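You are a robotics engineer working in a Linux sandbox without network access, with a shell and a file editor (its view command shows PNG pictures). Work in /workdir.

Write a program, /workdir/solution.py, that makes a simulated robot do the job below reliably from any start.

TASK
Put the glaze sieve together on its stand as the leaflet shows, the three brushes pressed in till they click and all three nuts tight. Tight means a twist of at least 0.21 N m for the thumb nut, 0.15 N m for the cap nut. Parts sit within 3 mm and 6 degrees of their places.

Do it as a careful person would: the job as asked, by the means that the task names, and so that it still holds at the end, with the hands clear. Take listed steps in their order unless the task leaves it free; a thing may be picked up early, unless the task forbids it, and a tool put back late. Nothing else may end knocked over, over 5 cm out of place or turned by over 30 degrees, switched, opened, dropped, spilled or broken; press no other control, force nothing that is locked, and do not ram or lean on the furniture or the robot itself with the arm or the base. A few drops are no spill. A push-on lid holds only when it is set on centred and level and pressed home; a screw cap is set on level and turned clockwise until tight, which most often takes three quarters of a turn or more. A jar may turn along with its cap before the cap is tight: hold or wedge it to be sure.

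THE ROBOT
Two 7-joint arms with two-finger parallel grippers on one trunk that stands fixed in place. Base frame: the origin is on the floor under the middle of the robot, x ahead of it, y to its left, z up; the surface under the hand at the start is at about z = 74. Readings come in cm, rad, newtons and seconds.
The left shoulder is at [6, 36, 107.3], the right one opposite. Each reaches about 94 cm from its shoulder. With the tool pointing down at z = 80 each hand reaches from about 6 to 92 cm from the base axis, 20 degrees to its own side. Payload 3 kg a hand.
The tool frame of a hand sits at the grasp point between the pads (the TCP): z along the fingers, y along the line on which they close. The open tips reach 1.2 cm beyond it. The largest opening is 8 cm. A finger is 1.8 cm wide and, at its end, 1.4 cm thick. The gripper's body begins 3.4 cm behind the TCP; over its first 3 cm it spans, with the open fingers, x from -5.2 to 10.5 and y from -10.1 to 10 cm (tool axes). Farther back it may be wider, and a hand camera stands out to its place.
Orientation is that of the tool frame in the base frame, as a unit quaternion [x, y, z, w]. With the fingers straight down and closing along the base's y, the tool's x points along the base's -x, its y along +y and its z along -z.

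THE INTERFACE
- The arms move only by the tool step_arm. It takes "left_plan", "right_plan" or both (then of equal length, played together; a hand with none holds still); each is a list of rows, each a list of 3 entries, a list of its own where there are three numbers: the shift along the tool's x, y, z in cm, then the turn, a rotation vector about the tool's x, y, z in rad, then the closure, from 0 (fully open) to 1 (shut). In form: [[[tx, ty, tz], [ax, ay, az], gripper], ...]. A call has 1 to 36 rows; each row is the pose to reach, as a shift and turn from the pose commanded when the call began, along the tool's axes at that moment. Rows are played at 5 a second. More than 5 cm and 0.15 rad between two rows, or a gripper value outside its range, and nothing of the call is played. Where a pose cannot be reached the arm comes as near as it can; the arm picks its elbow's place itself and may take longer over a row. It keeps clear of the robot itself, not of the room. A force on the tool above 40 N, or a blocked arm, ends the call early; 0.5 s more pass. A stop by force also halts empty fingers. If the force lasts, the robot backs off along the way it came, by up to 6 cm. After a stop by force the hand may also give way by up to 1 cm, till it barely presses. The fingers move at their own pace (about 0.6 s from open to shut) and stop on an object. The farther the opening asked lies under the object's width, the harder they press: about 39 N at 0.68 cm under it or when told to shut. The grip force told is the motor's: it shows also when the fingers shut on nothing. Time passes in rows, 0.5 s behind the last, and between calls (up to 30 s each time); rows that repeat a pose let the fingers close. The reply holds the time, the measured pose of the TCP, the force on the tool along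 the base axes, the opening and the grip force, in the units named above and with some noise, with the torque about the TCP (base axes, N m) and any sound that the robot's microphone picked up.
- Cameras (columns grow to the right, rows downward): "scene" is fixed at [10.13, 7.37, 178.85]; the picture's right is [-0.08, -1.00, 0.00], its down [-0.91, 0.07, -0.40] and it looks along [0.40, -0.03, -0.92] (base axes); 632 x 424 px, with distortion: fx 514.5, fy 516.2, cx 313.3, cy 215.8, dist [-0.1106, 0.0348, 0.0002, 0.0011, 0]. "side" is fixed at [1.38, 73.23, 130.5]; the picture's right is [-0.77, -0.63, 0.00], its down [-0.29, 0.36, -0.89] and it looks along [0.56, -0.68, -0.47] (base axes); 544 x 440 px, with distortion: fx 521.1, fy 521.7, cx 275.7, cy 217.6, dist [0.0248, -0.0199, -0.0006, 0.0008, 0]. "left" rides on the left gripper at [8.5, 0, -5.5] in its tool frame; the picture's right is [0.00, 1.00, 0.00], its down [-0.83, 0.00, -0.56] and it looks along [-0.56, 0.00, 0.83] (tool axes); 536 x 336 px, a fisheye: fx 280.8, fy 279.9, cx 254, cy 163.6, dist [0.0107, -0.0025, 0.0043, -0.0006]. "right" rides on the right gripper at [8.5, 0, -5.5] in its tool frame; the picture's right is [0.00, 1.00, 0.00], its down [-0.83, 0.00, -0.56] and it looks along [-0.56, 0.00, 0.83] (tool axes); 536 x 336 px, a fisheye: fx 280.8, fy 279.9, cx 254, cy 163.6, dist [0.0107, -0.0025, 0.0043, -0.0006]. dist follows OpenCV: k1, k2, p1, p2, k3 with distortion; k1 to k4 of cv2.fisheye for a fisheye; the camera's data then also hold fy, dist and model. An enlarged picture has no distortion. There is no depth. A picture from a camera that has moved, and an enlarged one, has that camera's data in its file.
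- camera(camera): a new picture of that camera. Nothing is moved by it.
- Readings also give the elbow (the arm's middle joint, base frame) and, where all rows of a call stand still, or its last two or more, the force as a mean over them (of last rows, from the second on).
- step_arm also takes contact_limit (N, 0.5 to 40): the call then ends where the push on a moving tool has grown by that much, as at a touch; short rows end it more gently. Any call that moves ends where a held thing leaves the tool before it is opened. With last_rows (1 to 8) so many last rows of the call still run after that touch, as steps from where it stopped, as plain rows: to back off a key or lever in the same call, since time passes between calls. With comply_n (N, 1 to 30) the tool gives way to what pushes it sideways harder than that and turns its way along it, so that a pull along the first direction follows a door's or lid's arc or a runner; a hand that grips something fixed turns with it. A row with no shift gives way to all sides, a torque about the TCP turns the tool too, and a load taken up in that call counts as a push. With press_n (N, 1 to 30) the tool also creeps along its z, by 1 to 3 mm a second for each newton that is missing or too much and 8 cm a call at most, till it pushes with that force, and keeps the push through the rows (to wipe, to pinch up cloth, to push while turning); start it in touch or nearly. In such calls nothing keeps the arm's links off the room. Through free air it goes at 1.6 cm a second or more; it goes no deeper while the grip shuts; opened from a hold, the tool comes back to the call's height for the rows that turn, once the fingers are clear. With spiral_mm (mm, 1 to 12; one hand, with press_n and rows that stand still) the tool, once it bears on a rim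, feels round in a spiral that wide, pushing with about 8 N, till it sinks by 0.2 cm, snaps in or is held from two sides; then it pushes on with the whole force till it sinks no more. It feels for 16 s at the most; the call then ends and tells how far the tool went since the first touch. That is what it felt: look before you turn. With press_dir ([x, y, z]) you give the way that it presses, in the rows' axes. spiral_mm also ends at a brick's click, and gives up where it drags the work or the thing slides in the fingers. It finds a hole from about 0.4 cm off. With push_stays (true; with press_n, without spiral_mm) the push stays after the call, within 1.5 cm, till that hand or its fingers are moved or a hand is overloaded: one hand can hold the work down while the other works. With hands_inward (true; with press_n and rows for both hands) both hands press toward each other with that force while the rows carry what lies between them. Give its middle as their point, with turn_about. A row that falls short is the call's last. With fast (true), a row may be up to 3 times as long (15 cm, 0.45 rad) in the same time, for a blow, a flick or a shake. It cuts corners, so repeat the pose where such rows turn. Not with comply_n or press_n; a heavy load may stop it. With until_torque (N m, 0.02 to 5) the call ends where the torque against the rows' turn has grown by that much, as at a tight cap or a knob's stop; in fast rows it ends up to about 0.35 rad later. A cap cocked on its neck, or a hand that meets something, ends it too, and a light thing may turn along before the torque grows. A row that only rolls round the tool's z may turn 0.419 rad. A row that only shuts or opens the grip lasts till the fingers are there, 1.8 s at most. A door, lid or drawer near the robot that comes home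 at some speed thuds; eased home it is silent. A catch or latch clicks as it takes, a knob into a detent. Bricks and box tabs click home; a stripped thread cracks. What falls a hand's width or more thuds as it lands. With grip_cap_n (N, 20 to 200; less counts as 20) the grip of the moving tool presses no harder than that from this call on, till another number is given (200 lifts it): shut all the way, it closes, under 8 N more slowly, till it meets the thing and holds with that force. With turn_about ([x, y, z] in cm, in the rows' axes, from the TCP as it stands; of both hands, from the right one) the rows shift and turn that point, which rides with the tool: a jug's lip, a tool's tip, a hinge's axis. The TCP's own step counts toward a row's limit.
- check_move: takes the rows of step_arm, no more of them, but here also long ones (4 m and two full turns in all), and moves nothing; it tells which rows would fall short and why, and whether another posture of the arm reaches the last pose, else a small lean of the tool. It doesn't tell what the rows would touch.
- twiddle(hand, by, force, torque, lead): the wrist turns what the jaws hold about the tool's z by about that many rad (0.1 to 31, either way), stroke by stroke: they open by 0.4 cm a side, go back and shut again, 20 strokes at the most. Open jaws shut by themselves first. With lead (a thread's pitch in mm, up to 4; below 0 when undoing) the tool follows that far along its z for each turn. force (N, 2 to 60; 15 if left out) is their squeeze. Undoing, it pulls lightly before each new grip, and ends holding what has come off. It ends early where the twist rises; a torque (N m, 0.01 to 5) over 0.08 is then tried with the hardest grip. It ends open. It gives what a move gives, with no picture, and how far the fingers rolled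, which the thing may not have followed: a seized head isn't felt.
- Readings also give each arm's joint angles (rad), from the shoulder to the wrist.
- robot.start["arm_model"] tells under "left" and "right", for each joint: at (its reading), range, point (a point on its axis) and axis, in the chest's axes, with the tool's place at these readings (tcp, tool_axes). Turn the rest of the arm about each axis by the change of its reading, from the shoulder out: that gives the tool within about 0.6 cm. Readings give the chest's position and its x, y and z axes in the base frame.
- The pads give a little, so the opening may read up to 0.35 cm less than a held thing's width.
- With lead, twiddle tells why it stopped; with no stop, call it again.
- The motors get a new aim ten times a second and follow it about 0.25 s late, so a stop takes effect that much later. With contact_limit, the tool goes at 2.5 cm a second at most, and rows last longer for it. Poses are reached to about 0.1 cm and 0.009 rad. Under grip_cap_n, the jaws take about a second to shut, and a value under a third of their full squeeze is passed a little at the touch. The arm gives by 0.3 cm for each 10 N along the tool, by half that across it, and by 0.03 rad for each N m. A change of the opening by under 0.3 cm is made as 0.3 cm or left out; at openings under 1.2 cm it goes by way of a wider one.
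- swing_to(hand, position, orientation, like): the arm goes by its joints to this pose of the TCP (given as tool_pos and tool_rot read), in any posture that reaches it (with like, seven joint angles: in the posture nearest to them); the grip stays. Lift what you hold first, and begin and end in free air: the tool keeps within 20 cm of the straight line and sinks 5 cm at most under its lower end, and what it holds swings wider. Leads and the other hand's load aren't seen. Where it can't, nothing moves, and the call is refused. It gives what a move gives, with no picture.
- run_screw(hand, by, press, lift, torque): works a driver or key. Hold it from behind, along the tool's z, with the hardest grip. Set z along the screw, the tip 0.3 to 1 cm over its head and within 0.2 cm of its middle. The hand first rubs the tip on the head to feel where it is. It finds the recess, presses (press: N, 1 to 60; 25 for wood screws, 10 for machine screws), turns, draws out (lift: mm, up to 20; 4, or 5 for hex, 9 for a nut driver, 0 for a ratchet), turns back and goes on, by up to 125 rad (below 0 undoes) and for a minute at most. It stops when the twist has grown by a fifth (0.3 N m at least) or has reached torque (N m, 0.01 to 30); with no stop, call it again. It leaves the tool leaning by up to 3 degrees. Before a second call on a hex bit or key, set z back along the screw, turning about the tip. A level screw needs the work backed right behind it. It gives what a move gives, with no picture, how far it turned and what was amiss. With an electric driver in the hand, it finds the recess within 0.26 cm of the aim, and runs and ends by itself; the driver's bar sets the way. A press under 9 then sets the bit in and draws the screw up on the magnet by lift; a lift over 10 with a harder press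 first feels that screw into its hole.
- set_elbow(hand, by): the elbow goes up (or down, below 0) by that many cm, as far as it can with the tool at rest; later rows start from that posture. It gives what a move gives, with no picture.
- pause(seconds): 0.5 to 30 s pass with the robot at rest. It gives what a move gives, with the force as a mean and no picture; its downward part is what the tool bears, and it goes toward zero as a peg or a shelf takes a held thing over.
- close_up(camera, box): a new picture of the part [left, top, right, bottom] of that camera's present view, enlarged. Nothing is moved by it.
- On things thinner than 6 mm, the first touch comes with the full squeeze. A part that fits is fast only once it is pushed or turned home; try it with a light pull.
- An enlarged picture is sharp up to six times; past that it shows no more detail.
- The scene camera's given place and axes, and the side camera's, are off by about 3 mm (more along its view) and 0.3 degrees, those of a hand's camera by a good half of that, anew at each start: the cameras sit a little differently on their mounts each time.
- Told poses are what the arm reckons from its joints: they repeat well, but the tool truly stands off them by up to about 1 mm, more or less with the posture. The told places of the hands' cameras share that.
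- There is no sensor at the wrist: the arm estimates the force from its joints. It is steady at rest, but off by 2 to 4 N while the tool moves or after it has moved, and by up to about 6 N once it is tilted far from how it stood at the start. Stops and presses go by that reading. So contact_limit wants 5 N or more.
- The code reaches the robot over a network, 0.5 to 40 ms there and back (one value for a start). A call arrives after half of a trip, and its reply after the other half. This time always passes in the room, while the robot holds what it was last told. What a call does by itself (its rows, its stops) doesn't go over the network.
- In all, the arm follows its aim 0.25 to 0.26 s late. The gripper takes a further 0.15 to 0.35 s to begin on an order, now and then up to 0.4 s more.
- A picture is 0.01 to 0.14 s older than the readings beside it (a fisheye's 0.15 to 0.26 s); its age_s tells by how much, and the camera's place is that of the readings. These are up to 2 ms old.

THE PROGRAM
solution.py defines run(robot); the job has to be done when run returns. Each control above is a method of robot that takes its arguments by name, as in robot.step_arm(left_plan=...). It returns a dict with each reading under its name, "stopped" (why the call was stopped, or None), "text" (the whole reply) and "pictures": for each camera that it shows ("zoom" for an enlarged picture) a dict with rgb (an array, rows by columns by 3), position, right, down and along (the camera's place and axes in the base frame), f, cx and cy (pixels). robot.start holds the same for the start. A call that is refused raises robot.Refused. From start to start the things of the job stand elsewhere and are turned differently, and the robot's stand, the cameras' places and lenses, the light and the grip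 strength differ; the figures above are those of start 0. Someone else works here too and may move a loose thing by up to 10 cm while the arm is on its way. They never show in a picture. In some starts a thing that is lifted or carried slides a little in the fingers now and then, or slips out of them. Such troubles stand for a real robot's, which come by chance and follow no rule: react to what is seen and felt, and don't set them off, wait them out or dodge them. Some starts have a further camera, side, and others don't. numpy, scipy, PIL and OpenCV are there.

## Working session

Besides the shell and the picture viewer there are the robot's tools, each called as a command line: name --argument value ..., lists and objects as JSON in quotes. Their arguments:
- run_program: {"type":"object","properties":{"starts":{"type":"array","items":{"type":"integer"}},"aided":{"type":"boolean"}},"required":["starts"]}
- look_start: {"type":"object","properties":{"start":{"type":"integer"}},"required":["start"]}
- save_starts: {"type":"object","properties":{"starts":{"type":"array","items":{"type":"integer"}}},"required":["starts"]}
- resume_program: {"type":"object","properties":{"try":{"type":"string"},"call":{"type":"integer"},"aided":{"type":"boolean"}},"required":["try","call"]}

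Start 0 reads:
time_s: 0.0
left_tool_pos: [56.24, 33.76, 106.3]
left_tool_rot: [0.0, 1.0, 0.0, 0.0]
left_ft_force: [0.0, 0.0, 0.0]
left_torque: [0.0, 0.0, 0.0]
left_width: 8.02
left_grasp_force: 0.0
left_joint angles: [-0.021, -0.122, 0.065, 2.234, 0.009, 1.031, 0.038]
left_elbow: [10.3, 35.6, 139.7]
right_tool_pos: [65.93, -15.0, 105.0]
right_tool_rot: [-0.001, 1.0, 0.0, 0.0]
right_ft_force: [0.0, 0.0, 0.0]
right_torque: [0.0, 0.0, 0.0]
right_width: 8.02
right_grasp_force: 0.0
right_joint angles: [0.267, 0.279, 0.079, 1.752, -0.024, 1.11, 0.351]
right_elbow: [21.91, -31.01, 135.4]
chest position: [-0.0, 0.0, 107.3]
chest axes: [[1.0, 0.0003, 0.0], [-0.0003, 1.0, 0.0], [0.0, 0.0, 1.0]]
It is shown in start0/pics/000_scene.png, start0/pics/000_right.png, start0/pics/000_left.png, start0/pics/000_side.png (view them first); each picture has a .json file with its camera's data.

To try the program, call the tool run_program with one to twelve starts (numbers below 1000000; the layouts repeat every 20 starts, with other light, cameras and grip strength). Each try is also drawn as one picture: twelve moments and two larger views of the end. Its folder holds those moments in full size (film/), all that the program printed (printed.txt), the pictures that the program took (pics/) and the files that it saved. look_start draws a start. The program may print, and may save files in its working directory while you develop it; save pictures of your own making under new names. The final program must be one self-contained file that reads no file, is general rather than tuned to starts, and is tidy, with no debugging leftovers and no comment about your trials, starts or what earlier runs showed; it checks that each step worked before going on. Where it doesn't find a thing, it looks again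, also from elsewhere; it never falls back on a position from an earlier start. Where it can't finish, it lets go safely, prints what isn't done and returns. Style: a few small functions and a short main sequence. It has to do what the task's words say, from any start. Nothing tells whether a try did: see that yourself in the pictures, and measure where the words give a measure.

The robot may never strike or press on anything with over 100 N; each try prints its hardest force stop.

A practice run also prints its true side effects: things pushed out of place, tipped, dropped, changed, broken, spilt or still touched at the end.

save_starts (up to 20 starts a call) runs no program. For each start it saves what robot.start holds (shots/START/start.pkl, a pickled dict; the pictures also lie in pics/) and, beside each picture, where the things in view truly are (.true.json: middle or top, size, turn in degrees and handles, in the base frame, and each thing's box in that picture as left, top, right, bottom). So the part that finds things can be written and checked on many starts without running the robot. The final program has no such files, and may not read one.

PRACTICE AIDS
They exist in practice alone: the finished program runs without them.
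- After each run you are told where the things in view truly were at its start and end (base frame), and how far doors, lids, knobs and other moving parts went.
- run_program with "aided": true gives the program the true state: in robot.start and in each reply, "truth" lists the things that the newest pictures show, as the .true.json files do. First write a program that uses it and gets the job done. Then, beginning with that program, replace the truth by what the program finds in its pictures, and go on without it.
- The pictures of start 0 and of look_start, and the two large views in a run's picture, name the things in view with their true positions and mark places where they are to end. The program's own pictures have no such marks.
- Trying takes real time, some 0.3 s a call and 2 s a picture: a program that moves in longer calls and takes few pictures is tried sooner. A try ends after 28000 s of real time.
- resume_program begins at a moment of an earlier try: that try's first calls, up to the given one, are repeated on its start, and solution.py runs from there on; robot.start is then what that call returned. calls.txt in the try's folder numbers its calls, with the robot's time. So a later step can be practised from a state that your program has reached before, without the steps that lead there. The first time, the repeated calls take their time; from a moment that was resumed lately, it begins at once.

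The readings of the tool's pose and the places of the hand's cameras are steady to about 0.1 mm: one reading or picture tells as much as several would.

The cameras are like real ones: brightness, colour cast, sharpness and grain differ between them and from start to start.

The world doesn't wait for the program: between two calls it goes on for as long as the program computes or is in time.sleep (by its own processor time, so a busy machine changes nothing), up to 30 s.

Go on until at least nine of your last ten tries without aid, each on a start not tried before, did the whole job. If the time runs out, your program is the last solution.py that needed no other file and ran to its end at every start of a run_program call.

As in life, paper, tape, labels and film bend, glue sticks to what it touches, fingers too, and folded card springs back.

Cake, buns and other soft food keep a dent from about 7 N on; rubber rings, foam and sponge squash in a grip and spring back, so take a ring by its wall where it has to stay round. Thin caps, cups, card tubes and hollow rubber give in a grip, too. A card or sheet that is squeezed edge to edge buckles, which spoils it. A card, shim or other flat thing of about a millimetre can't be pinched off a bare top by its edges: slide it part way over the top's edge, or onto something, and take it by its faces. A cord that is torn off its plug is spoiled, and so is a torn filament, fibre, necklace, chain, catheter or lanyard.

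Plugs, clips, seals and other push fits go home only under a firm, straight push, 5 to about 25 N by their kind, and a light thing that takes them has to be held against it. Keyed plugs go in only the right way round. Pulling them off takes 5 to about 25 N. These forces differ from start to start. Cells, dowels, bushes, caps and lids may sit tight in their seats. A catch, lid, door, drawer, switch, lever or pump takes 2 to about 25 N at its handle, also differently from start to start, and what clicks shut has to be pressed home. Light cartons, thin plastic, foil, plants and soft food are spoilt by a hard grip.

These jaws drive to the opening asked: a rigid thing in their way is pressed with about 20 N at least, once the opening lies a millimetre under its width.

```bash
cd /workdir; ls -laR . | head -50; for f in start0/pics/*.json; do echo $f; cat $f; echo; done; nproc; free -g
```

```text
.:
total 16
drwxr-xr-x  4 agent agent 4096 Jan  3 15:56 .
drwxr-xr-x 22 root  root  4096 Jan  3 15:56 ..
drwxr-xr-x  2 agent agent 4096 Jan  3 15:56 pics
drwxr-xr-x  3 agent agent 4096 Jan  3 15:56 start0

./pics:
total 8
drwxr-xr-x 2 agent agent 4096 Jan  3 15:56 .
drwxr-xr-x 4 agent agent 4096 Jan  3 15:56 ..

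./start0:
total 12
drwxr-xr-x 3 agent agent 4096 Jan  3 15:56 .
drwxr-xr-x 4 agent agent 4096 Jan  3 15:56 ..
drwxr-xr-x 2 agent agent 4096 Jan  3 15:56 pics

./start0/pics:
total 1348
drwxr-xr-x 2 agent agent   4096 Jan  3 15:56 .
drwxr-xr-x 3 agent agent   4096 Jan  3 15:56 ..
-rw-r--r-- 1 agent agent    272 Jan  1  1970 000_left.json
-rw-r--r-- 1 agent agent 265648 Jan  1  1970 000_left.png
-rw-r--r-- 1 agent agent    271 Jan  1  1970 000_right.json
-rw-r--r-- 1 agent agent 261256 Jan  1  1970 000_right.png
-rw-r--r-- 1 agent agent    273 Jan  1  1970 000_scene.json
-rw-r--r-- 1 agent agent 426729 Jan  1  1970 000_scene.png
-rw-r--r-- 1 agent agent    273 Jan  1  1970 000_side.json
-rw-r--r-- 1 agent agent 397247 Jan  1  1970 000_side.png
start0/pics/000_left.json
{"position": [47.69, 33.65, 111.89], "right": [0.0005, 1.0, -0.0003], "down": [0.8271, -0.0002, 0.5619], "along": [0.5619, -0.0005, -0.8272], "f": 280.8, "cx": 254.0, "cy": 163.6, "fy": 279.9, "dist": [0.0107, -0.0025, 0.0043, -0.0006], "model": "fisheye", "age_s": 0.239}
start0/pics/000_right.json
{"position": [57.41, -15.1, 110.58], "right": [-0.0017, 1.0, -0.0008], "down": [0.8268, 0.0019, 0.5624], "along": [0.5624, 0.0003, -0.8268], "f": 280.8, "cx": 254.0, "cy": 163.6, "fy": 279.9, "dist": [0.0107, -0.0025, 0.0043, -0.0006], "model": "fisheye", "age_s": 0.194}
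start0/pics/000_scene.json
{"position": [10.13, 7.37, 178.85], "right": [-0.0776, -0.997, 0.0], "down": [-0.9135, 0.0711, -0.4005], "along": [0.3993, -0.0311, -0.9163], "f": 514.5, "cx": 313.3, "cy": 215.8, "fy": 516.2, "dist": [-0.1106, 0.0348, 0.0002, 0.0011, 0], "model": "radial", "age_s": 0.023}
start0/pics/000_side.json
{"position": [1.38, 73.23, 130.5], "right": [-0.7735, -0.6338, 0.0], "down": [-0.2949, 0.3599, -0.8852], "along": [0.561, -0.6847, -0.4653], "f": 521.1, "cx": 275.7, "cy": 217.6, "fy": 521.7, "dist": [0.0248, -0.0199, -0.0006, 0.0008, 0], "model": "radial", "age_s": 0.041}
2
               total        used        free      shared  buff/cache   available
Mem:               3           0           3           0           0           3
Swap:              0           0           0
```

View /workdir/start0/pics/000_scene.png

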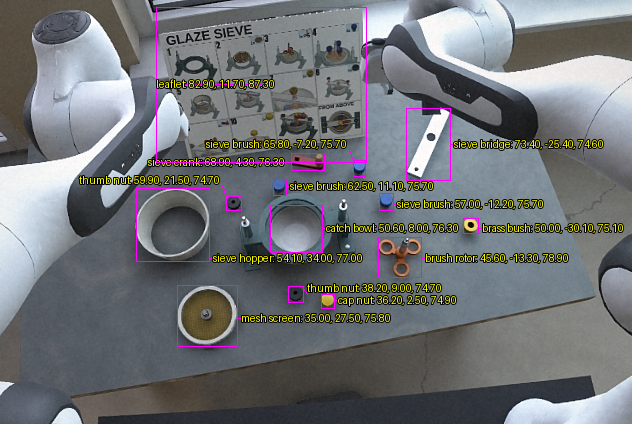

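View /workdir/start0/pics/000_right.png

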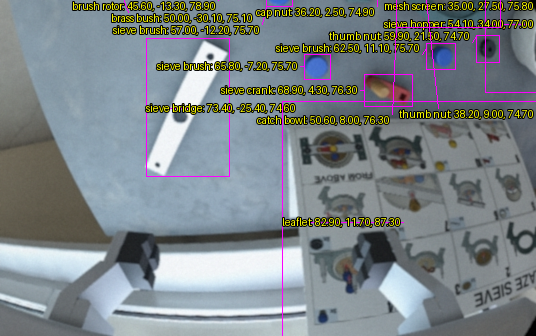

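View /workdir/start0/pics/000_left.png

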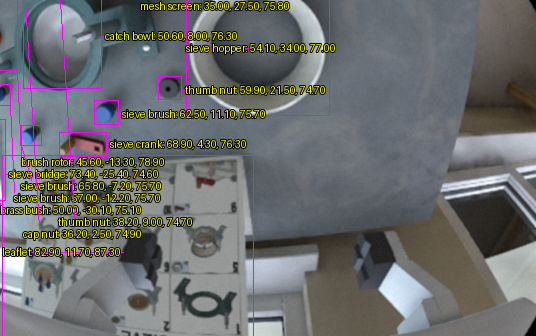

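View /workdir/start0/pics/000_side.png

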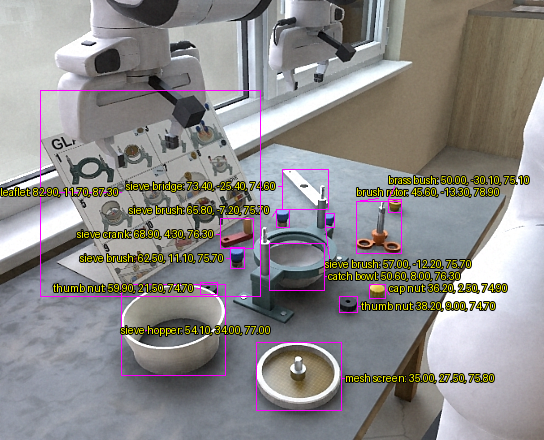

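save_starts --starts '[0,1,2,3,4,5,6,7,8,9,10,11,12,13,14,15,16,17,18,19]'

```text
shots/0: start.pkl, pics/000_scene.true.json, pics/000_right.true.json, pics/000_left.true.json, pics/000_side.true.json
shots/1: start.pkl, pics/000_scene.true.json, pics/000_right.true.json, pics/000_left.true.json, pics/000_side.true.json
shots/2: start.pkl, pics/000_scene.true.json, pics/000_right.true.json, pics/000_left.true.json, pics/000_side.true.json
shots/3: start.pkl, pics/000_scene.true.json, pics/000_right.true.json, pics/000_left.true.json, pics/000_side.true.json
shots/4: start.pkl, pics/000_scene.true.json, pics/000_right.true.json, pics/000_left.true.json, pics/000_side.true.json
shots/5: start.pkl, pics/000_scene.true.json, pics/000_right.true.json, pics/000_left.true.json, pics/000_side.true.json
shots/6: start.pkl, pics/000_scene.true.json, pics/000_right.true.json, pics/000_left.true.json, pics/000_side.true.json
shots/7: start.pkl, pics/000_scene.true.json, pics/000_right.true.json, pics/000_left.true.json, pics/000_side.true.json
shots/8: start.pkl, pics/000_scene.true.json, pics/000_right.true.json, pics/000_left.true.json, pics/000_side.true.json
shots/9: start.pkl, pics/000_scene.true.json, pics/000_right.true.json, pics/000_left.true.json, pics/000_side.true.json
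shots/10: start.pkl, pics/000_scene.true.json, pics/000_right.true.json, pics/000_left.true.json, pics/000_side.true.json
shots/11: start.pkl, pics/000_scene.true.json, pics/000_right.true.json, pics/000_left.true.json, pics/000_side.true.json
shots/12: start.pkl, pics/000_scene.true.json, pics/000_right.true.json, pics/000_left.true.json, pics/000_side.true.json
shots/13: start.pkl, pics/000_scene.true.json, pics/000_right.true.json, pics/000_left.true.json, pics/000_side.true.json
shots/14: start.pkl, pics/000_scene.true.json, pics/000_right.true.json, pics/000_left.true.json, pics/000_side.true.json
shots/15: start.pkl, pics/000_scene.true.json, pics/000_right.true.json, pics/000_left.true.json, pics/000_side.true.json
shots/16: start.pkl, pics/000_scene.true.json, pics/000_right.true.json, pics/000_left.true.json, pics/000_side.true.json
shots/17: start.pkl, pics/000_scene.true.json, pics/000_right.true.json, pics/000_left.true.json, pics/000_side.true.json
shots/18: start.pkl, pics/000_scene.true.json, pics/000_right.true.json, pics/000_left.true.json, pics/000_side.true.json
shots/19: start.pkl, pics/000_scene.true.json, pics/000_right.true.json, pics/000_left.true.json, pics/000_side.true.json
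```

```bash
cd /workdir; cat > solution.py <<'EOF'
import numpy as np
from PIL import Image
def run(robot):
    print({k:(v if k!='pictures' else list(v)) for k,v in robot.start.items()})
    boxes = {'leaf':[150,0,375,170],'leafA':[155,30,265,100],'leafB':[255,20,370,95],'leafC':[155,85,270,165],'leafD':[255,80,370,160],
      'stand':[230,180,365,290],'rotor':[365,225,435,285],'screen':[170,275,245,355],'crank':[270,140,380,200],'bridge':[390,100,470,190],'nuts':[275,275,350,320],'bush':[440,205,500,245], 'hopper':[125,180,250,270]}
    for k,b in boxes.items():
        r = robot.close_up(camera='scene', box=b)
        p = r['pictures']['zoom']
        print(k, {a:(c if a!='rgb' else c.shape) for a,c in p.items()}, r['time_s'] if 'time_s' in r else r.keys())
        Image.fromarray(p['rgb']).save('z_%s.png'%k)
EOF
```

```text
(no output)
```

run_program --starts '[0]' --aided true

```text
start 0: the program ran to its end; ended at 2 s after 13 calls; force stops 0; side effects: none; picture: runs/002_start0/film.png
truly, at the start (base frame, cm): mesh screen middle [35.0, 27.5, 75.8], turned 96.0 degrees; brush rotor middle [45.6, -13.3, 78.9], turned -34.0 degrees; sieve hopper middle [54.1, 34.0, 77.0], turned -86.0 degrees; sieve bridge middle [73.4, -25.4, 74.6], turned 150.0 degrees; brass bush middle [50.0, -30.1, 75.1], turned 29.0 degrees; sieve crank middle [68.9, 4.3, 76.3], turned -107.0 degrees; sieve brush middle [62.5, 11.1, 75.7], turned -116.0 degrees; sieve brush middle [65.8, -7.2, 75.7], turned -179.0 degrees; sieve brush middle [57.0, -12.2, 75.7], turned 117.0 degrees; thumb nut middle [59.9, 21.5, 74.7], turned -22.0 degrees; thumb nut middle [38.2, 9.0, 74.7], turned -146.0 degrees; cap nut middle [36.2, 2.5, 74.9], turned -9.0 degrees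; leaflet middle [82.9, 11.7, 87.3], turned -85.0 degrees; catch bowl middle [50.6, 8.0, 76.3], turned 6.0 degrees
truly, at the end (base frame, cm): mesh screen middle [35.0, 27.5, 75.8], turned 96.0 degrees; brush rotor middle [45.6, -13.3, 78.9], turned -34.0 degrees; sieve hopper middle [54.1, 34.0, 77.0], turned -86.0 degrees; sieve bridge middle [73.4, -25.4, 74.6], turned 150.0 degrees; brass bush middle [50.0, -30.1, 75.1], turned 29.0 degrees; sieve crank middle [68.9, 4.3, 76.3], turned -107.0 degrees; sieve brush middle [62.5, 11.1, 75.7], turned -116.0 degrees; sieve brush middle [65.8, -7.2, 75.7], turned -179.0 degrees; sieve brush middle [57.0, -12.2, 75.7], turned 117.0 degrees; thumb nut middle [59.9, 21.5, 74.7], turned -22.0 degrees; thumb nut middle [38.2, 9.0, 74.7], turned -146.0 degrees; cap nut middle [36.2, 2.5, 74.9], turned -9.0 degrees; leaflet middle [82.9, 11.7, 87.3], turned -85.0 degrees; catch bowl middle [50.6, 8.0, 76.3], turned 6.0 degrees
'right': array([-0.0776, -0.997 ,  0.    ]), 'down': array([-0.9135,  0.0711, -0.4005]), 'along': array([ 0.3993, -0.0311, -0.9163]), 'f': 3593.9, 'cx': -292.8, 'cy': -64.2, 'age_s': 0.043, 'rgb': (421, 632, 3)} dict_keys(['stopped', 'text', '6.99 times; it has an f, cx and cy of its own', 'truth', 'pictures'])
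screen {'position': array([ 10.13,   7.37, 178.85]), 'right': array([-0.0776, -0.997 ,  0.    ]), 'down': array([-0.9135,  0.0711, -0.4005]), 'along': array([ 0.3993, -0.0311, -0.9163]), 'f': 2647.9, 'cx': 867.5, 'cy': -304.8, 'age_s': 0.023, 'rgb': (421, 632, 3)} dict_keys(['stopped', 'text', '5.15 times; it has an f, cx and cy of its own', 'truth', 'pictures'])
crank {'position': array([ 10.13,   7.37, 178.85]), 'right': array([-0.0776, -0.997 ,  0.    ]), 'down': array([-0.9135,  0.0711, -0.4005]), 'along': array([ 0.3993, -0.0311, -0.9163]), 'f': 2944.7, 'cx': 248.5, 'cy': 472.9, 'age_s': 0.026, 'rgb': (421, 632, 3)} dict_keys(['stopped', 'text', '5.72 times; it has an f, cx and cy of its own', 'truth', 'pictures'])
bridge {'position': array([ 10.13,   7.37, 178.85]), 'right': array([-0.0776, -0.997 ,  0.    ]), 'down': array([-0.9135,  0.0711, -0.4005]), 'along': array([ 0.3993, -0.0311, -0.9163]), 'f': 2372.2, 'cx': -227.7, 'cy': 540.1, 'age_s': 0.04, 'rgb': (421, 632, 3)} dict_keys(['stopped', 'text', '4.61 times; it has an f, cx and cy of its own', 'truth', 'pictures'])
nuts {'position': array([ 10.13,   7.37, 178.85]), 'right': array([-0.0776, -0.997 ,  0.    ]), 'down': array([-0.9135,  0.0711, -0.4005]), 'along': array([ 0.3993, -0.0311, -0.9163]), 'f': 4314.0, 'cx': 322.8, 'cy': -474.7, 'age_s': 0.05, 'rgb': (421, 632, 3)} dict_keys(['stopped', 'text', '8.38 times; it has an f, cx and cy of its own', 'truth', 'pictures'])
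bush {'position': array([ 10.13,   7.37, 178.85]), 'right': array([-0.0776, -0.997 ,  0.    ]), 'down': array([-0.9135,  0.0711, -0.4005]), 'along': array([ 0.3993, -0.0311, -0.9163]), 'f': 5262.6, 'cx': -1303.9, 'cy': 115.4, 'age_s': 0.04, 'rgb': (421, 632, 3)} dict_keys(['stopped', 'text', '10.23 times; it has an f, cx and cy of its own', 'truth', 'pictures'])
hopper {'position': array([ 10.13,   7.37, 178.85]), 'right': array([-0.0776, -0.997 ,  0.    ]), 'down': array([-0.9135,  0.0711, -0.4005]), 'along': array([ 0.3993, -0.0311, -0.9163]), 'f': 2376.6, 'cx': 904.7, 'cy': 167.4, 'age_s': 0.02, 'rgb': (421, 632, 3)} dict_keys(['stopped', 'text', '4.62 times; it has an f, cx and cy of its own', 'truth', 'pictures'])
```

```bash
cd /workdir; ls -R runs/002_start0 | head -60; head -c 5000 runs/002_start0/printed.txt; echo; cat shots/0/pics/000_scene.true.json
```

```text
runs/002_start0:
calls.txt
film
film.png
pics
printed.txt
solution.py
z_bridge.png
z_bush.png
z_crank.png
z_hopper.png
z_leaf.png
z_leafA.png
z_leafB.png
z_leafC.png
z_leafD.png
z_nuts.png
z_rotor.png
z_screen.png
z_stand.png

runs/002_start0/film:
00_0s.png
01_0s.png
02_0s.png
03_0s.png
04_0s.png
05_0s.png
06_2s.png
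07_2s.png
08_2s.png
09_2s.png
10_2s.png
11_2s.png

runs/002_start0/pics:
000_left.json
000_left.png
000_right.json
000_right.png
000_scene.json
000_scene.png
000_side.json
000_side.png
001_zoom.json
001_zoom.png
002_zoom.json
002_zoom.png
003_zoom.json
003_zoom.png
004_zoom.json
004_zoom.png
005_zoom.json
005_zoom.png
006_zoom.json
006_zoom.png
007_zoom.json
007_zoom.png
008_zoom.json
008_zoom.png
{'stopped': None, 'text': 'time_s: 0.0\nleft_tool_pos: [56.24, 33.76, 106.3]\nleft_tool_rot: [0.0, 1.0, 0.0, 0.0]\nleft_ft_force: [0.0, 0.0, 0.0]\nleft_torque: [0.0, 0.0, 0.0]\nleft_width: 8.02\nleft_grasp_force: 0.0\nleft_joint angles: [-0.021, -0.122, 0.065, 2.234, 0.009, 1.031, 0.038]\nleft_elbow: [10.3, 35.6, 139.7]\nright_tool_pos: [65.93, -15.0, 105.0]\nright_tool_rot: [-0.001, 1.0, 0.0, 0.0]\nright_ft_force: [0.0, 0.0, 0.0]\nright_torque: [0.0, 0.0, 0.0]\nright_width: 8.02\nright_grasp_force: 0.0\nright_joint angles: [0.267, 0.279, 0.079, 1.752, -0.024, 1.11, 0.351]\nright_elbow: [21.91, -31.01, 135.4]\nchest position: [-0.0, 0.0, 107.3]\nchest axes: [[1.0, 0.0003, 0.0], [-0.0003, 1.0, 0.0], [0.0, 0.0, 1.0]]', 'time_s': 0.0, 'left_tool_pos': [56.24, 33.76, 106.3], 'left_tool_rot': [0.0, 1.0, 0.0, 0.0], 'left_ft_force': [0.0, 0.0, 0.0], 'left_torque': [0.0, 0.0, 0.0], 'left_width': 8.02, 'left_grasp_force': 0.0, 'left_joint angles': [-0.021, -0.122, 0.065, 2.234, 0.009, 1.031, 0.038], 'left_elbow': [10.3, 35.6, 139.7], 'right_tool_pos': [65.93, -15.0, 105.0], 'right_tool_rot': [-0.001, 1.0, 0.0, 0.0], 'right_ft_force': [0.0, 0.0, 0.0], 'right_torque': [0.0, 0.0, 0.0], 'right_width': 8.02, 'right_grasp_force': 0.0, 'right_joint angles': [0.267, 0.279, 0.079, 1.752, -0.024, 1.11, 0.351], 'right_elbow': [21.91, -31.01, 135.4], 'chest position': [-0.0, 0.0, 107.3], 'chest axes':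 [[1.0, 0.0003, 0.0], [-0.0003, 1.0, 0.0], [0.0, 0.0, 1.0]], 'truth': [{'name': 'mesh screen', 'centre': [35.0, 27.5, 75.8], 'size': [12.2, 12.2, 3.6], 'yaw': 96.0, 'tilt': 0, 'foot_top_z': [74.0, 77.6]}, {'name': 'brush rotor', 'centre': [45.6, -13.3, 78.9], 'size': [9.1, 8.1, 9.7], 'yaw': -34.0, 'tilt': 0, 'foot_top_z': [74.0, 83.7]}, {'name': 'sieve hopper', 'centre': [54.1, 34.0, 77.0], 'size': [15.6, 15.6, 6.0], 'yaw': -86.0, 'tilt': 0, 'foot_top_z': [74.0, 80.0]}, {'name': 'sieve bridge', 'centre': [73.4, -25.4, 74.6], 'size': [22.4, 3.4, 1.2], 'yaw': 150.0, 'tilt': 0, 'foot_top_z': [74.0, 75.2]}, {'name': 'brass bush', 'centre': [50.0, -30.1, 75.1], 'size': [3.0, 3.0, 2.2], 'yaw': 29.0, 'tilt': 0, 'foot_top_z': [74.0, 76.2]}, {'name': 'sieve crank', 'centre': [68.9, 4.3, 76.3], 'size': [7.4, 2.3, 4.6], 'yaw': -107.0, 'tilt': 0, 'foot_top_z': [74.0, 78.6]}, {'name': 'sieve brush', 'centre': [62.5, 11.1, 75.7], 'size': [2.8, 2.8, 3.4], 'yaw': -116.0, 'tilt': 0, 'foot_top_z': [74.0, 77.3]}, {'name': 'sieve brush', 'centre': [65.8, -7.2, 75.7], 'size': [2.8, 2.8, 3.4], 'yaw': -179.0, 'tilt': 0, 'foot_top_z': [74.0, 77.3]}, {'name': 'sieve brush', 'centre': [57.0, -12.2, 75.7], 'size': [2.8, 2.8, 3.4], 'yaw': 117.0, 'tilt': 0, 'foot_top_z': [74.0, 77.3]}, {'name': 'thumb nut', 'centre': [59.9, 21.5, 74.7], 'size': [3.0, 3.0, 1.5], 'yaw': -22.0, 'tilt': 0, 'foot_top_z': [74.0, 75.5]}, {'name': 'thumb nut', 'centre': [38.2, 9.0, 74.7], 'size': [3.0, 3.0, 1.5], 'yaw': -146.0, 'tilt': 0, 'foot_top_z': [74.0, 75.5]}, {'name': 'cap nut', 'centre': [36.2, 2.5, 74.9], 'size': [2.6, 2.6, 1.8], 'yaw': -9.0, 'tilt': 0, 'foot_top_z': [74.0, 75.8]}, {'name': 'leaflet', 'centre': [82.9, 11.7, 87.3], 'size': [42.0, 19.3, 26.5], 'yaw': -85.0, 'tilt': 0, 'foot_top_z': [74.0, 100.5]}, {'name':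 'catch bowl', 'centre': [50.6, 8.0, 76.3], 'size': [12.5, 12.5, 4.6], 'yaw': 6.0, 'tilt': 0, 'foot_top_z': [74.0, 78.6]}], 'pictures': ['scene', 'right', 'left', 'side'], 'arm_model': {'left': {'at': [-0.02112, -0.12252, 0.0644, 2.23315, 0.00908, 1.03114, 0.03822], 'range': [[-2.86234, 2.86234], [-1.72788, 1.72788], [-2.86234, 2.86234], [0.10472, 3.03687], [-2.86234, 2.86234], [-0.57596, 3.12414], [-3.64774, 2.07694]], 'point': [[6.0, 36.0, 0.0], [6.0, 36.0, 0.0], [2.14, 35.92, 31.36], [10.32, 35.56, 32.37], [47.47, 34.07, 19.7], [47.47, 34.07, 19.7], [56.25, 33.73, 8.99]], 'axis': [[0.0, 0.0, -1.0], [-0.0212, 0.9998, 0.0], [0.1221, 0.0026, -0.9925], [0.0428, 0.9991, 0.0079], [-0.857, 0.0327, 0.5143], [0.0381, 0.9993, 0.0001], [0.0006, -0.0001, 1.0]], 'slides': [False, False, False, False, False, False, False], 'tcp': [56.25, 33.74, -1.01], 'tool_axes': [[-1.0, 0.0, 0.0006], [0.0, 1.0, 0.0001], [-0.0006, 0.0001, -1.0]]}, 'right': {'at': [0.26704, 0.27995, 0.07784, 1.75266, -0.02443, 1.11003, 0.35081], 'range': [[-2.86234, 2.86234], [-1.72788, 1.72788], [-2.86234, 2.86234], [0.10472, 3.03687], [-2.86234, 2.86234], [-0.57596, 3.12414], [-3.64774, 2.07694]], 'point': [[6.0, -36.0, 0.0], [6.0, -36.0, 0.0], [14.42, -33.7, 30.37], [21.88, -30.99, 28.1], [57.67, -18.04, 18.4], [57.67, -18.04, 18.4], [65.92, -15.0, 7.7]], 'axis': [[0.0, 0.0, 1.0], [-0.2639, 0.9646, 0.0], [0.2665, 0.0729, 0.9611], [-0.3352, 0.9419, 0.0215], [0.8406, 0.3092, -0.4448], [-0.3455, 0.9384, -0.0004], [0.0, -0.0004, -1.0]], 'slides': [False, False, False, False, False, False, False], 'tcp': [65.92, -15.0, -2.3], 'tool_axes': [[-1.0, -0.0019, 0.0], [-0.0019, 1.0, -0.0004], [0.0, -0.0004, -1.0]]}}}
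leaf {'position': array([ 10.13,   7.37, 178.85]), 'right': array([-0.0776, -0.997 ,  0.    ]),
{"time_s": 0.0, "things": [{"name": "mesh screen", "centre": [35.0, 27.5, 75.8], "size": [12.2, 12.2, 3.6], "yaw": 96.0, "tilt": 0, "foot_top_z": [74.0, 77.6], "box": [177, 285, 237, 346]}, {"name": "brush rotor", "centre": [45.6, -13.3, 78.9], "size": [9.1, 8.1, 9.7], "yaw": -34.0, "tilt": 0, "foot_top_z": [74.0, 83.7], "box": [378, 237, 421, 277]}, {"name": "sieve hopper", "centre": [54.1, 34.0, 77.0], "size": [15.6, 15.6, 6.0], "yaw": -86.0, "tilt": 0, "foot_top_z": [74.0, 80.0], "box": [136, 188, 209, 261]}, {"name": "sieve bridge", "centre": [73.4, -25.4, 74.6], "size": [22.4, 3.4, 1.2], "yaw": 150.0, "tilt": 0, "foot_top_z": [74.0, 75.2], "box": [406, 108, 450, 180]}, {"name": "brass bush", "centre": [50.0, -30.1, 75.1], "size": [3.0, 3.0, 2.2], "yaw": 29.0, "tilt": 0, "foot_top_z": [74.0, 76.2], "box": [463, 218, 478, 233]}, {"name": "sieve crank", "centre": [68.9, 4.3, 76.3], "size": [7.4, 2.3, 4.6], "yaw": -107.0, "tilt": 0, "foot_top_z": [74.0, 78.6], "box": [291, 153, 324, 170]}, {"name": "sieve brush", "centre": [62.5, 11.1, 75.7], "size": [2.8, 2.8, 3.4], "yaw": -116.0, "tilt": 0, "foot_top_z": [74.0, 77.3], "box": [273, 179, 286, 195]}, {"name": "sieve brush", "centre": [65.8, -7.2, 75.7], "size": [2.8, 2.8, 3.4], "yaw": -179.0, "tilt": 0, "foot_top_z": [74.0, 77.3], "box": [353, 160, 365, 176]}, {"name": "sieve brush", "centre": [57.0, -12.2, 75.7], "size": [2.8, 2.8, 3.4], "yaw": 117.0, "tilt": 0, "foot_top_z": [74.0, 77.3], "box": [379, 193, 393, 210]}, {"name": "thumb nut", "centre": [59.9, 21.5, 74.7], "size": [3.0, 3.0, 1.5], "yaw": -22.0, "tilt": 0, "foot_top_z": [74.0, 75.5], "box": [226, 196, 241, 210]}, {"name": "thumb nut", "centre": [38.2, 9.0, 74.7],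 "size": [3.0, 3.0, 1.5], "yaw": -146.0, "tilt": 0, "foot_top_z": [74.0, 75.5], "box": [288, 286, 303, 302]}, {"name": "cap nut", "centre": [36.2, 2.5, 74.9], "size": [2.6, 2.6, 1.8], "yaw": -9.0, "tilt": 0, "foot_top_z": [74.0, 75.8], "box": [321, 294, 334, 308]}, {"name": "leaflet", "centre": [82.9, 11.7, 87.3], "size": [42.0, 19.3, 26.5], "yaw": -85.0, "tilt": 0, "foot_top_z": [74.0, 100.5], "box": [156, 7, 366, 162]}, {"name": "catch bowl", "centre": [50.6, 8.0, 76.3], "size": [12.5, 12.5, 4.6], "yaw": 6.0, "tilt": 0, "foot_top_z": [74.0, 78.6], "box": [270, 205, 322, 252]}]}
```

View /workdir/runs/002_start0/z_leaf.png

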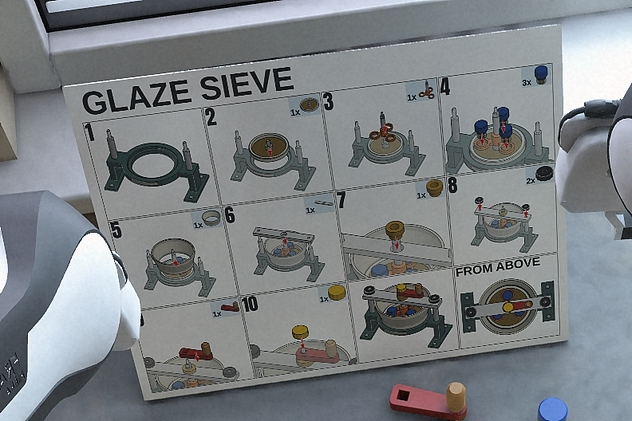

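View /workdir/runs/002_start0/z_leafA.png

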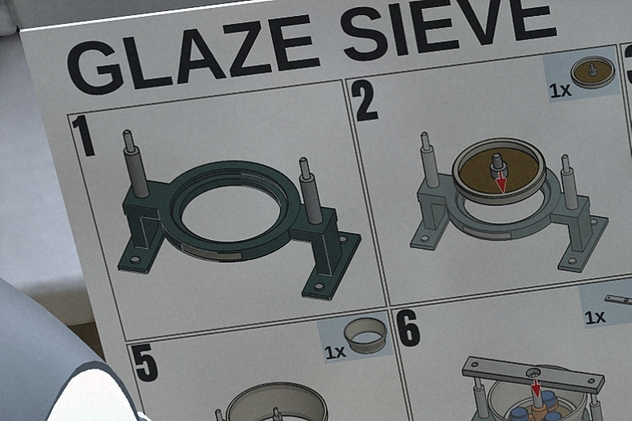

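View /workdir/runs/002_start0/z_leafB.png

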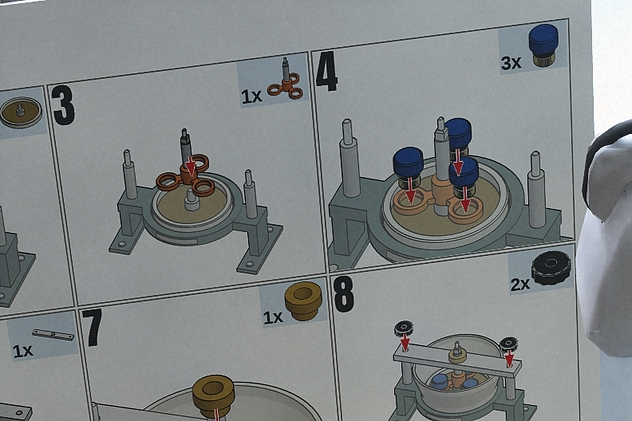

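View /workdir/runs/002_start0/z_leafC.png

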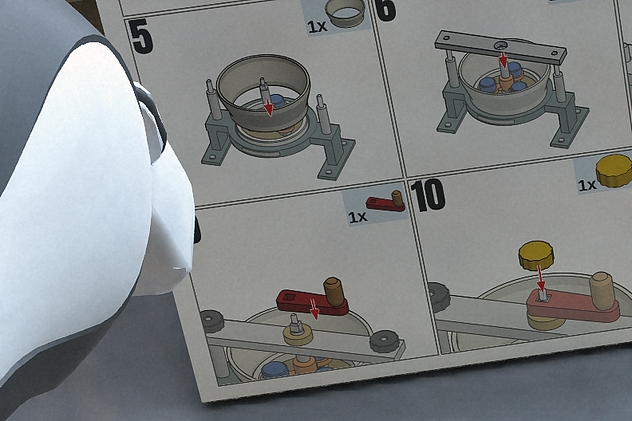

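View /workdir/runs/002_start0/z_leafD.png

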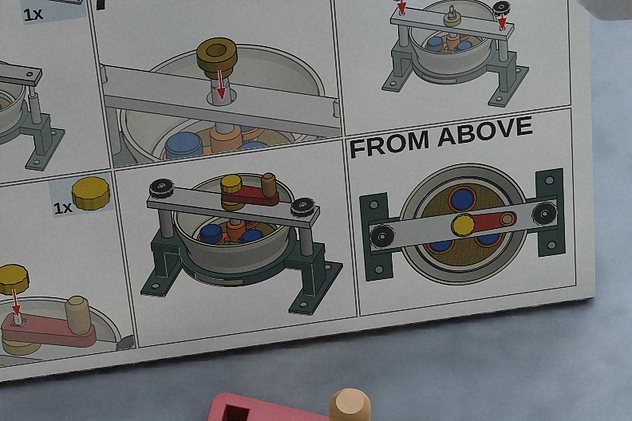

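View /workdir/runs/002_start0/z_stand.png

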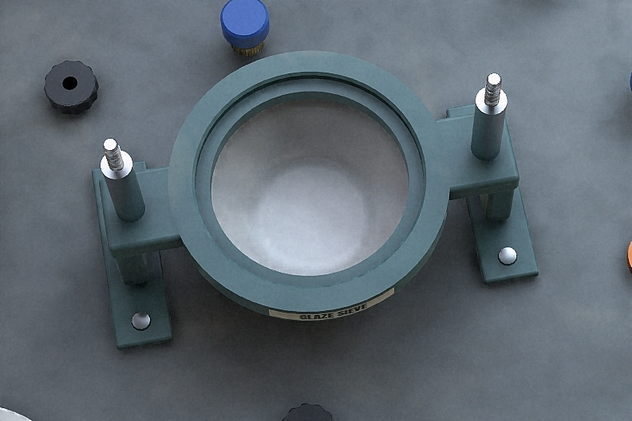

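View /workdir/runs/002_start0/film.png

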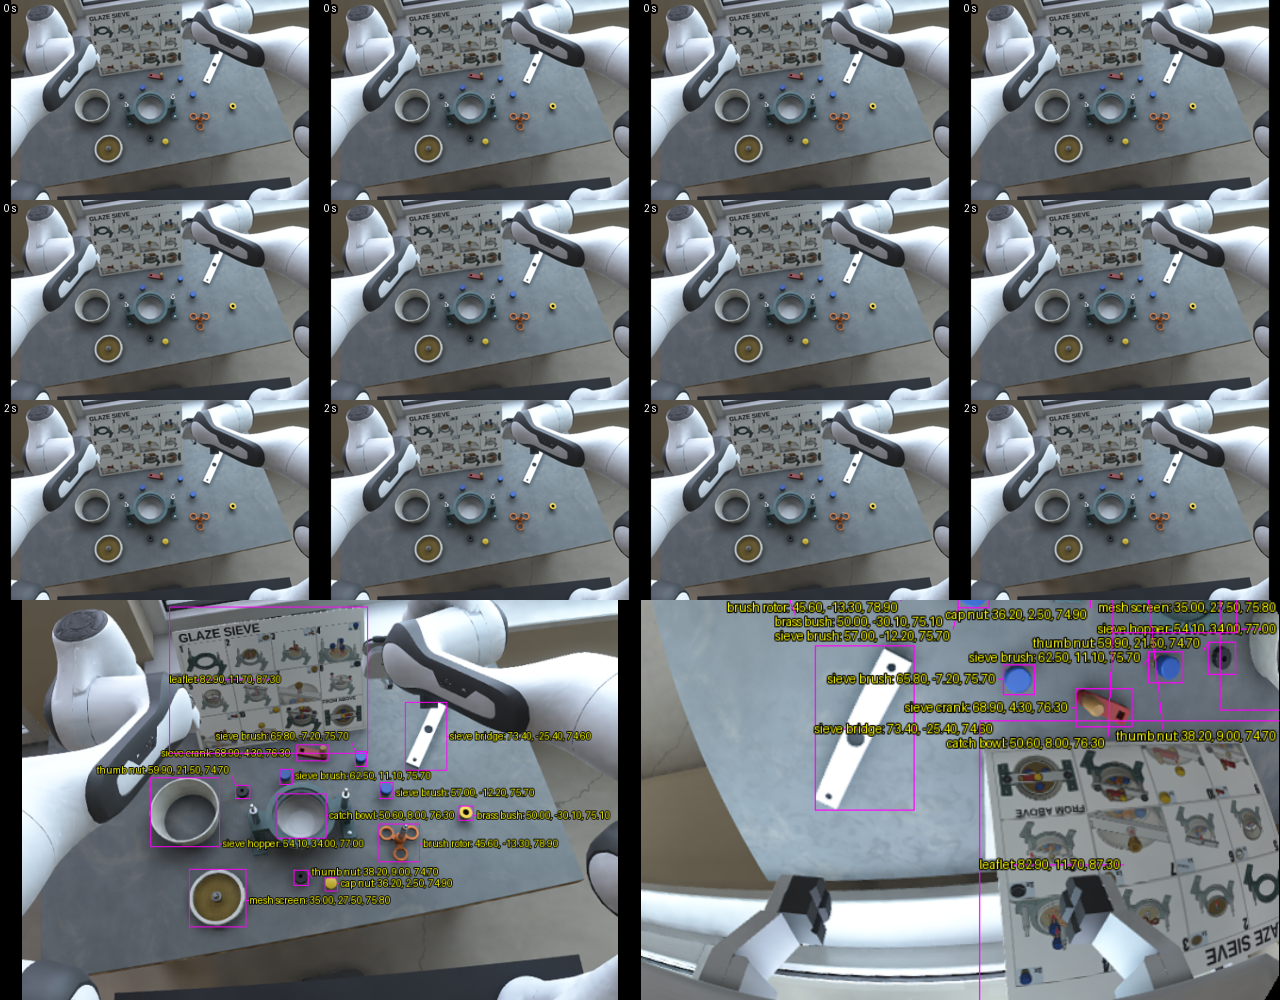

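```bash
cd /workdir; mkdir -p v; cat > mont.py <<'EOF'
import sys
from PIL import Image, ImageDraw
def mont(files, out, cols=2, scale=1.0, labels=None):
    ims=[Image.open(f).convert('RGB') if isinstance(f,str) else Image.fromarray(f) for f in files]
    if scale!=1: ims=[i.resize((int(i.width*scale),int(i.height*scale)),Image.LANCZOS) for i in ims]
    w=max(i.width for i in ims);h=max(i.height for i in ims)
    rows=(len(ims)+cols-1)//cols
    M=Image.new('RGB',(w*cols,h*rows))
    d=ImageDraw.Draw(M)
    for k,i in enumerate(ims):
        M.paste(i,((k%cols)*w,(k//cols)*h))
        t = labels[k] if labels else (files[k][-28:] if isinstance(files[k],str) else str(k))
        d.text(((k%cols)*w+2,(k//cols)*h+2),t,fill=(255,255,0))
    M.save(out)
if __name__=='__main__':
    mont(sys.argv[4:],sys.argv[1],int(sys.argv[2]),float(sys.argv[3]))
EOF
R=runs/002_start0; python3 mont.py v/a.png 3 1 $R/z_rotor.png $R/z_screen.png $R/z_crank.png $R/z_bridge.png $R/z_nuts.png $R/z_bush.png
ls shots/1/pics
python3 - <<'EOF'
import pickle
from mont import mont
S=[pickle.load(open(f'shots/{i}/start.pkl','rb')) for i in range(20)]
mont([s['pictures']['scene']['rgb'] for s in S[:9]],'v/s1.png',3)
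mont([s['pictures']['scene']['rgb'] for s in S[9:]],'v/s2.png',3)
for s in S:
    print(s['left_tool_pos'],s['right_tool_pos'],s['chest position'],[(k,v['rgb'].shape, round(v['f']),v.get('model')) for k,v in s['pictures'].items()], s['pictures']['scene']['position'])
EOF
python3 -c "import sys,numpy,scipy,cv2;print(sys.version,numpy.__version__,scipy.__version__,cv2.__version__)"; pip list 2>/dev/null
```

```text
000_left.json
000_left.png
000_left.true.json
000_right.json
000_right.png
000_right.true.json
000_scene.json
000_scene.png
000_scene.true.json
000_side.json
000_side.png
000_side.true.json
[56.24, 33.76, 106.3] [65.93, -15.0, 105.0] [-0.0, 0.0, 107.3] [('scene', (424, 632, 3), 514, 'radial'), ('right', (336, 536, 3), 281, 'fisheye'), ('left', (336, 536, 3), 281, 'fisheye'), ('side', (440, 544, 3), 521, 'radial')] [ 10.13   7.37 178.85]
[47.75, 25.76, 106.0] [63.3, -21.43, 115.26] [0.02, 0.01, 107.31] [('scene', (424, 632, 3), 402, 'radial'), ('right', (336, 536, 3), 281, 'fisheye'), ('left', (336, 536, 3), 281, 'fisheye'), ('side', (440, 544, 3), 512, 'radial')] [ 31.27  -5.96 188.99]
[62.96, 20.27, 113.5] [47.73, -27.39, 112.89] [0.01, 0.01, 107.31] [('scene', (424, 632, 3), 407, 'radial'), ('right', (336, 536, 3), 281, 'fisheye'), ('left', (336, 536, 3), 281, 'fisheye'), ('side', (440, 544, 3), 472, 'radial')] [ 14.23   1.75 184.86]
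[59.43, 19.49, 104.96] [52.39, -30.62, 111.73] [-0.02, -0.0, 107.29] [('scene', (424, 632, 3), 448, 'radial'), ('right', (336, 536, 3), 281, 'fisheye'), ('left', (336, 536, 3), 281, 'fisheye'), ('side', (440, 544, 3), 505, 'radial')] [ 1.5920e+01 -9.0000e-02  1.8268e+02]
[60.34, 11.46, 110.57] [44.51, -31.61, 112.03] [0.01, -0.01, 107.3] [('scene', (424, 632, 3), 428, 'radial'), ('right', (336, 536, 3), 281, 'fisheye'), ('left', (336, 536, 3), 281, 'fisheye'), ('side', (440, 544, 3), 504, 'radial')] [ 23.47  -9.11 182.  ]
[47.77, 25.77, 111.11] [40.65, -5.87, 106.95] [0.01, 0.01, 107.3] [('scene', (424, 632, 3), 401, 'radial'), ('right', (336, 536, 3), 281, 'fisheye'), ('left', (336, 536, 3), 281, 'fisheye'), ('side', (440, 544, 3), 467, 'radial')] [ 44.22 -23.48 185.22]
[51.02, 22.54, 114.34] [51.77, -19.25, 112.21] [-0.0, -0.01, 107.29] [('scene', (424, 632, 3), 514, 'radial'), ('right', (336, 536, 3), 281, 'fisheye'), ('left', (336, 536, 3), 281, 'fisheye'), ('side', (440, 544, 3), 461, 'radial')] [ 72.05   1.37 193.84]
[54.24, 27.62, 105.54] [51.13, -25.45, 107.29] [0.01, 0.0, 107.3] [('scene', (424, 632, 3), 435, 'radial'), ('right', (336, 536, 3), 281, 'fisheye'), ('left', (336, 536, 3), 281, 'fisheye'), ('side', (440, 544, 3), 530, 'radial')] [ 17.96  -9.06 184.59]
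[63.38, 26.28, 114.03] [61.92, -27.48, 108.42] [-0.02, 0.0, 107.29] [('scene', (424, 632, 3), 424, 'radial'), ('right', (336, 536, 3), 281, 'fisheye'), ('left', (336, 536, 3), 281, 'fisheye'), ('side', (440, 544, 3), 482, 'radial')] [ 28.31  10.48 186.99]
[61.76, 27.1, 108.63] [50.68, -23.7, 109.26] [0.0, 0.0, 107.29] [('scene', (424, 632, 3), 426, 'radial'), ('right', (336, 536, 3), 281, 'fisheye'), ('left', (336, 536, 3), 281, 'fisheye'), ('side', (440, 544, 3), 590, 'radial')] [ 18.95   6.05 180.43]
[51.35, 14.02, 105.57] [52.68, -28.22, 114.05] [-0.0, 0.01, 107.31] [('scene', (424, 632, 3), 392, 'radial'), ('right', (336, 536, 3), 281, 'fisheye'), ('left', (336, 536, 3), 281, 'fisheye'), ('side', (440, 544, 3), 527, 'radial')] [ 55.61  11.89 187.91]
[62.37, 28.16, 106.15] [61.52, -21.49, 111.53] [0.01, 0.01, 107.3] [('scene', (424, 632, 3), 410, 'radial'), ('right', (336, 536, 3), 281, 'fisheye'), ('left', (336, 536, 3), 281, 'fisheye'), ('side', (440, 544, 3), 536, 'radial')] [ 16.62  -1.11 179.63]
[59.56, 26.98, 112.48] [60.45, -28.84, 109.01] [-0.02, 0.01, 107.32] [('scene', (424, 632, 3), 444, 'radial'), ('right', (336, 536, 3), 281, 'fisheye'), ('left', (336, 536, 3), 281, 'fisheye'), ('side', (440, 544, 3), 506, 'radial')] [ 16.55   7.5  184.6 ]
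[66.49, 21.71, 111.1] [48.28, -27.31, 115.27] [0.0, 0.0, 107.29] [('scene', (424, 632, 3), 439, 'radial'), ('right', (336, 536, 3), 281, 'fisheye'), ('left', (336, 536, 3), 281, 'fisheye'), ('side', (440, 544, 3), 499, 'radial')] [ 28.04   4.02 185.47]
[59.96, 17.04, 115.54] [48.11, -19.35, 106.56] [-0.0, -0.0, 107.28] [('scene', (424, 632, 3), 420, 'radial'), ('right', (336, 536, 3), 281, 'fisheye'), ('left', (336, 536, 3), 281, 'fisheye'), ('side', (440, 544, 3), 590, 'radial')] [ 30.89  22.29 185.27]
[61.41, 26.47, 107.9] [49.81, -15.62, 107.36] [0.01, -0.0, 107.3] [('scene', (424, 632, 3), 514, 'radial'), ('right', (336, 536, 3), 281, 'fisheye'), ('left', (336, 536, 3), 281, 'fisheye'), ('side', (440, 544, 3), 506, 'radial')] [ 14.62  24.99 185.15]
[56.32, 24.36, 110.87] [60.14, -27.16, 110.91] [-0.0, -0.01, 107.32] [('scene', (424, 632, 3), 450, 'radial'), ('right', (336, 536, 3), 281, 'fisheye'), ('left', (336, 536, 3), 281, 'fisheye'), ('side', (440, 544, 3), 516, 'radial')] [ 29.76  22.57 182.94]
[59.32, 30.85, 108.05] [54.63, -16.0, 107.84] [-0.02, 0.01, 107.33] [('scene', (424, 632, 3), 418, 'radial'), ('right', (336, 536, 3), 281, 'fisheye'), ('left', (336, 536, 3), 281, 'fisheye'), ('side', (440, 544, 3), 502, 'radial')] [ 40.35   6.08 183.89]
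[63.12, 24.62, 111.1] [52.61, -30.44, 111.55] [0.01, -0.01, 107.31] [('scene', (424, 632, 3), 490, 'radial'), ('right', (336, 536, 3), 281, 'fisheye'), ('left', (336, 536, 3), 281, 'fisheye'), ('side', (440, 544, 3), 483, 'radial')] [ 24.71   1.68 190.59]
[49.64, 18.47, 107.61] [60.8, -22.51, 110.79] [-0.01, 0.0, 107.3] [('scene', (424, 632, 3), 514, 'radial'), ('right', (336, 536, 3), 281, 'fisheye'), ('left', (336, 536, 3), 281, 'fisheye'), ('side', (440, 544, 3), 590, 'radial')] [ 17.57  18.56 184.31]
3.13.15 (main, Aug  5 2026, 12:25:43) [GCC 15.3.0] 2.3.5 1.16.1 4.12.0
```

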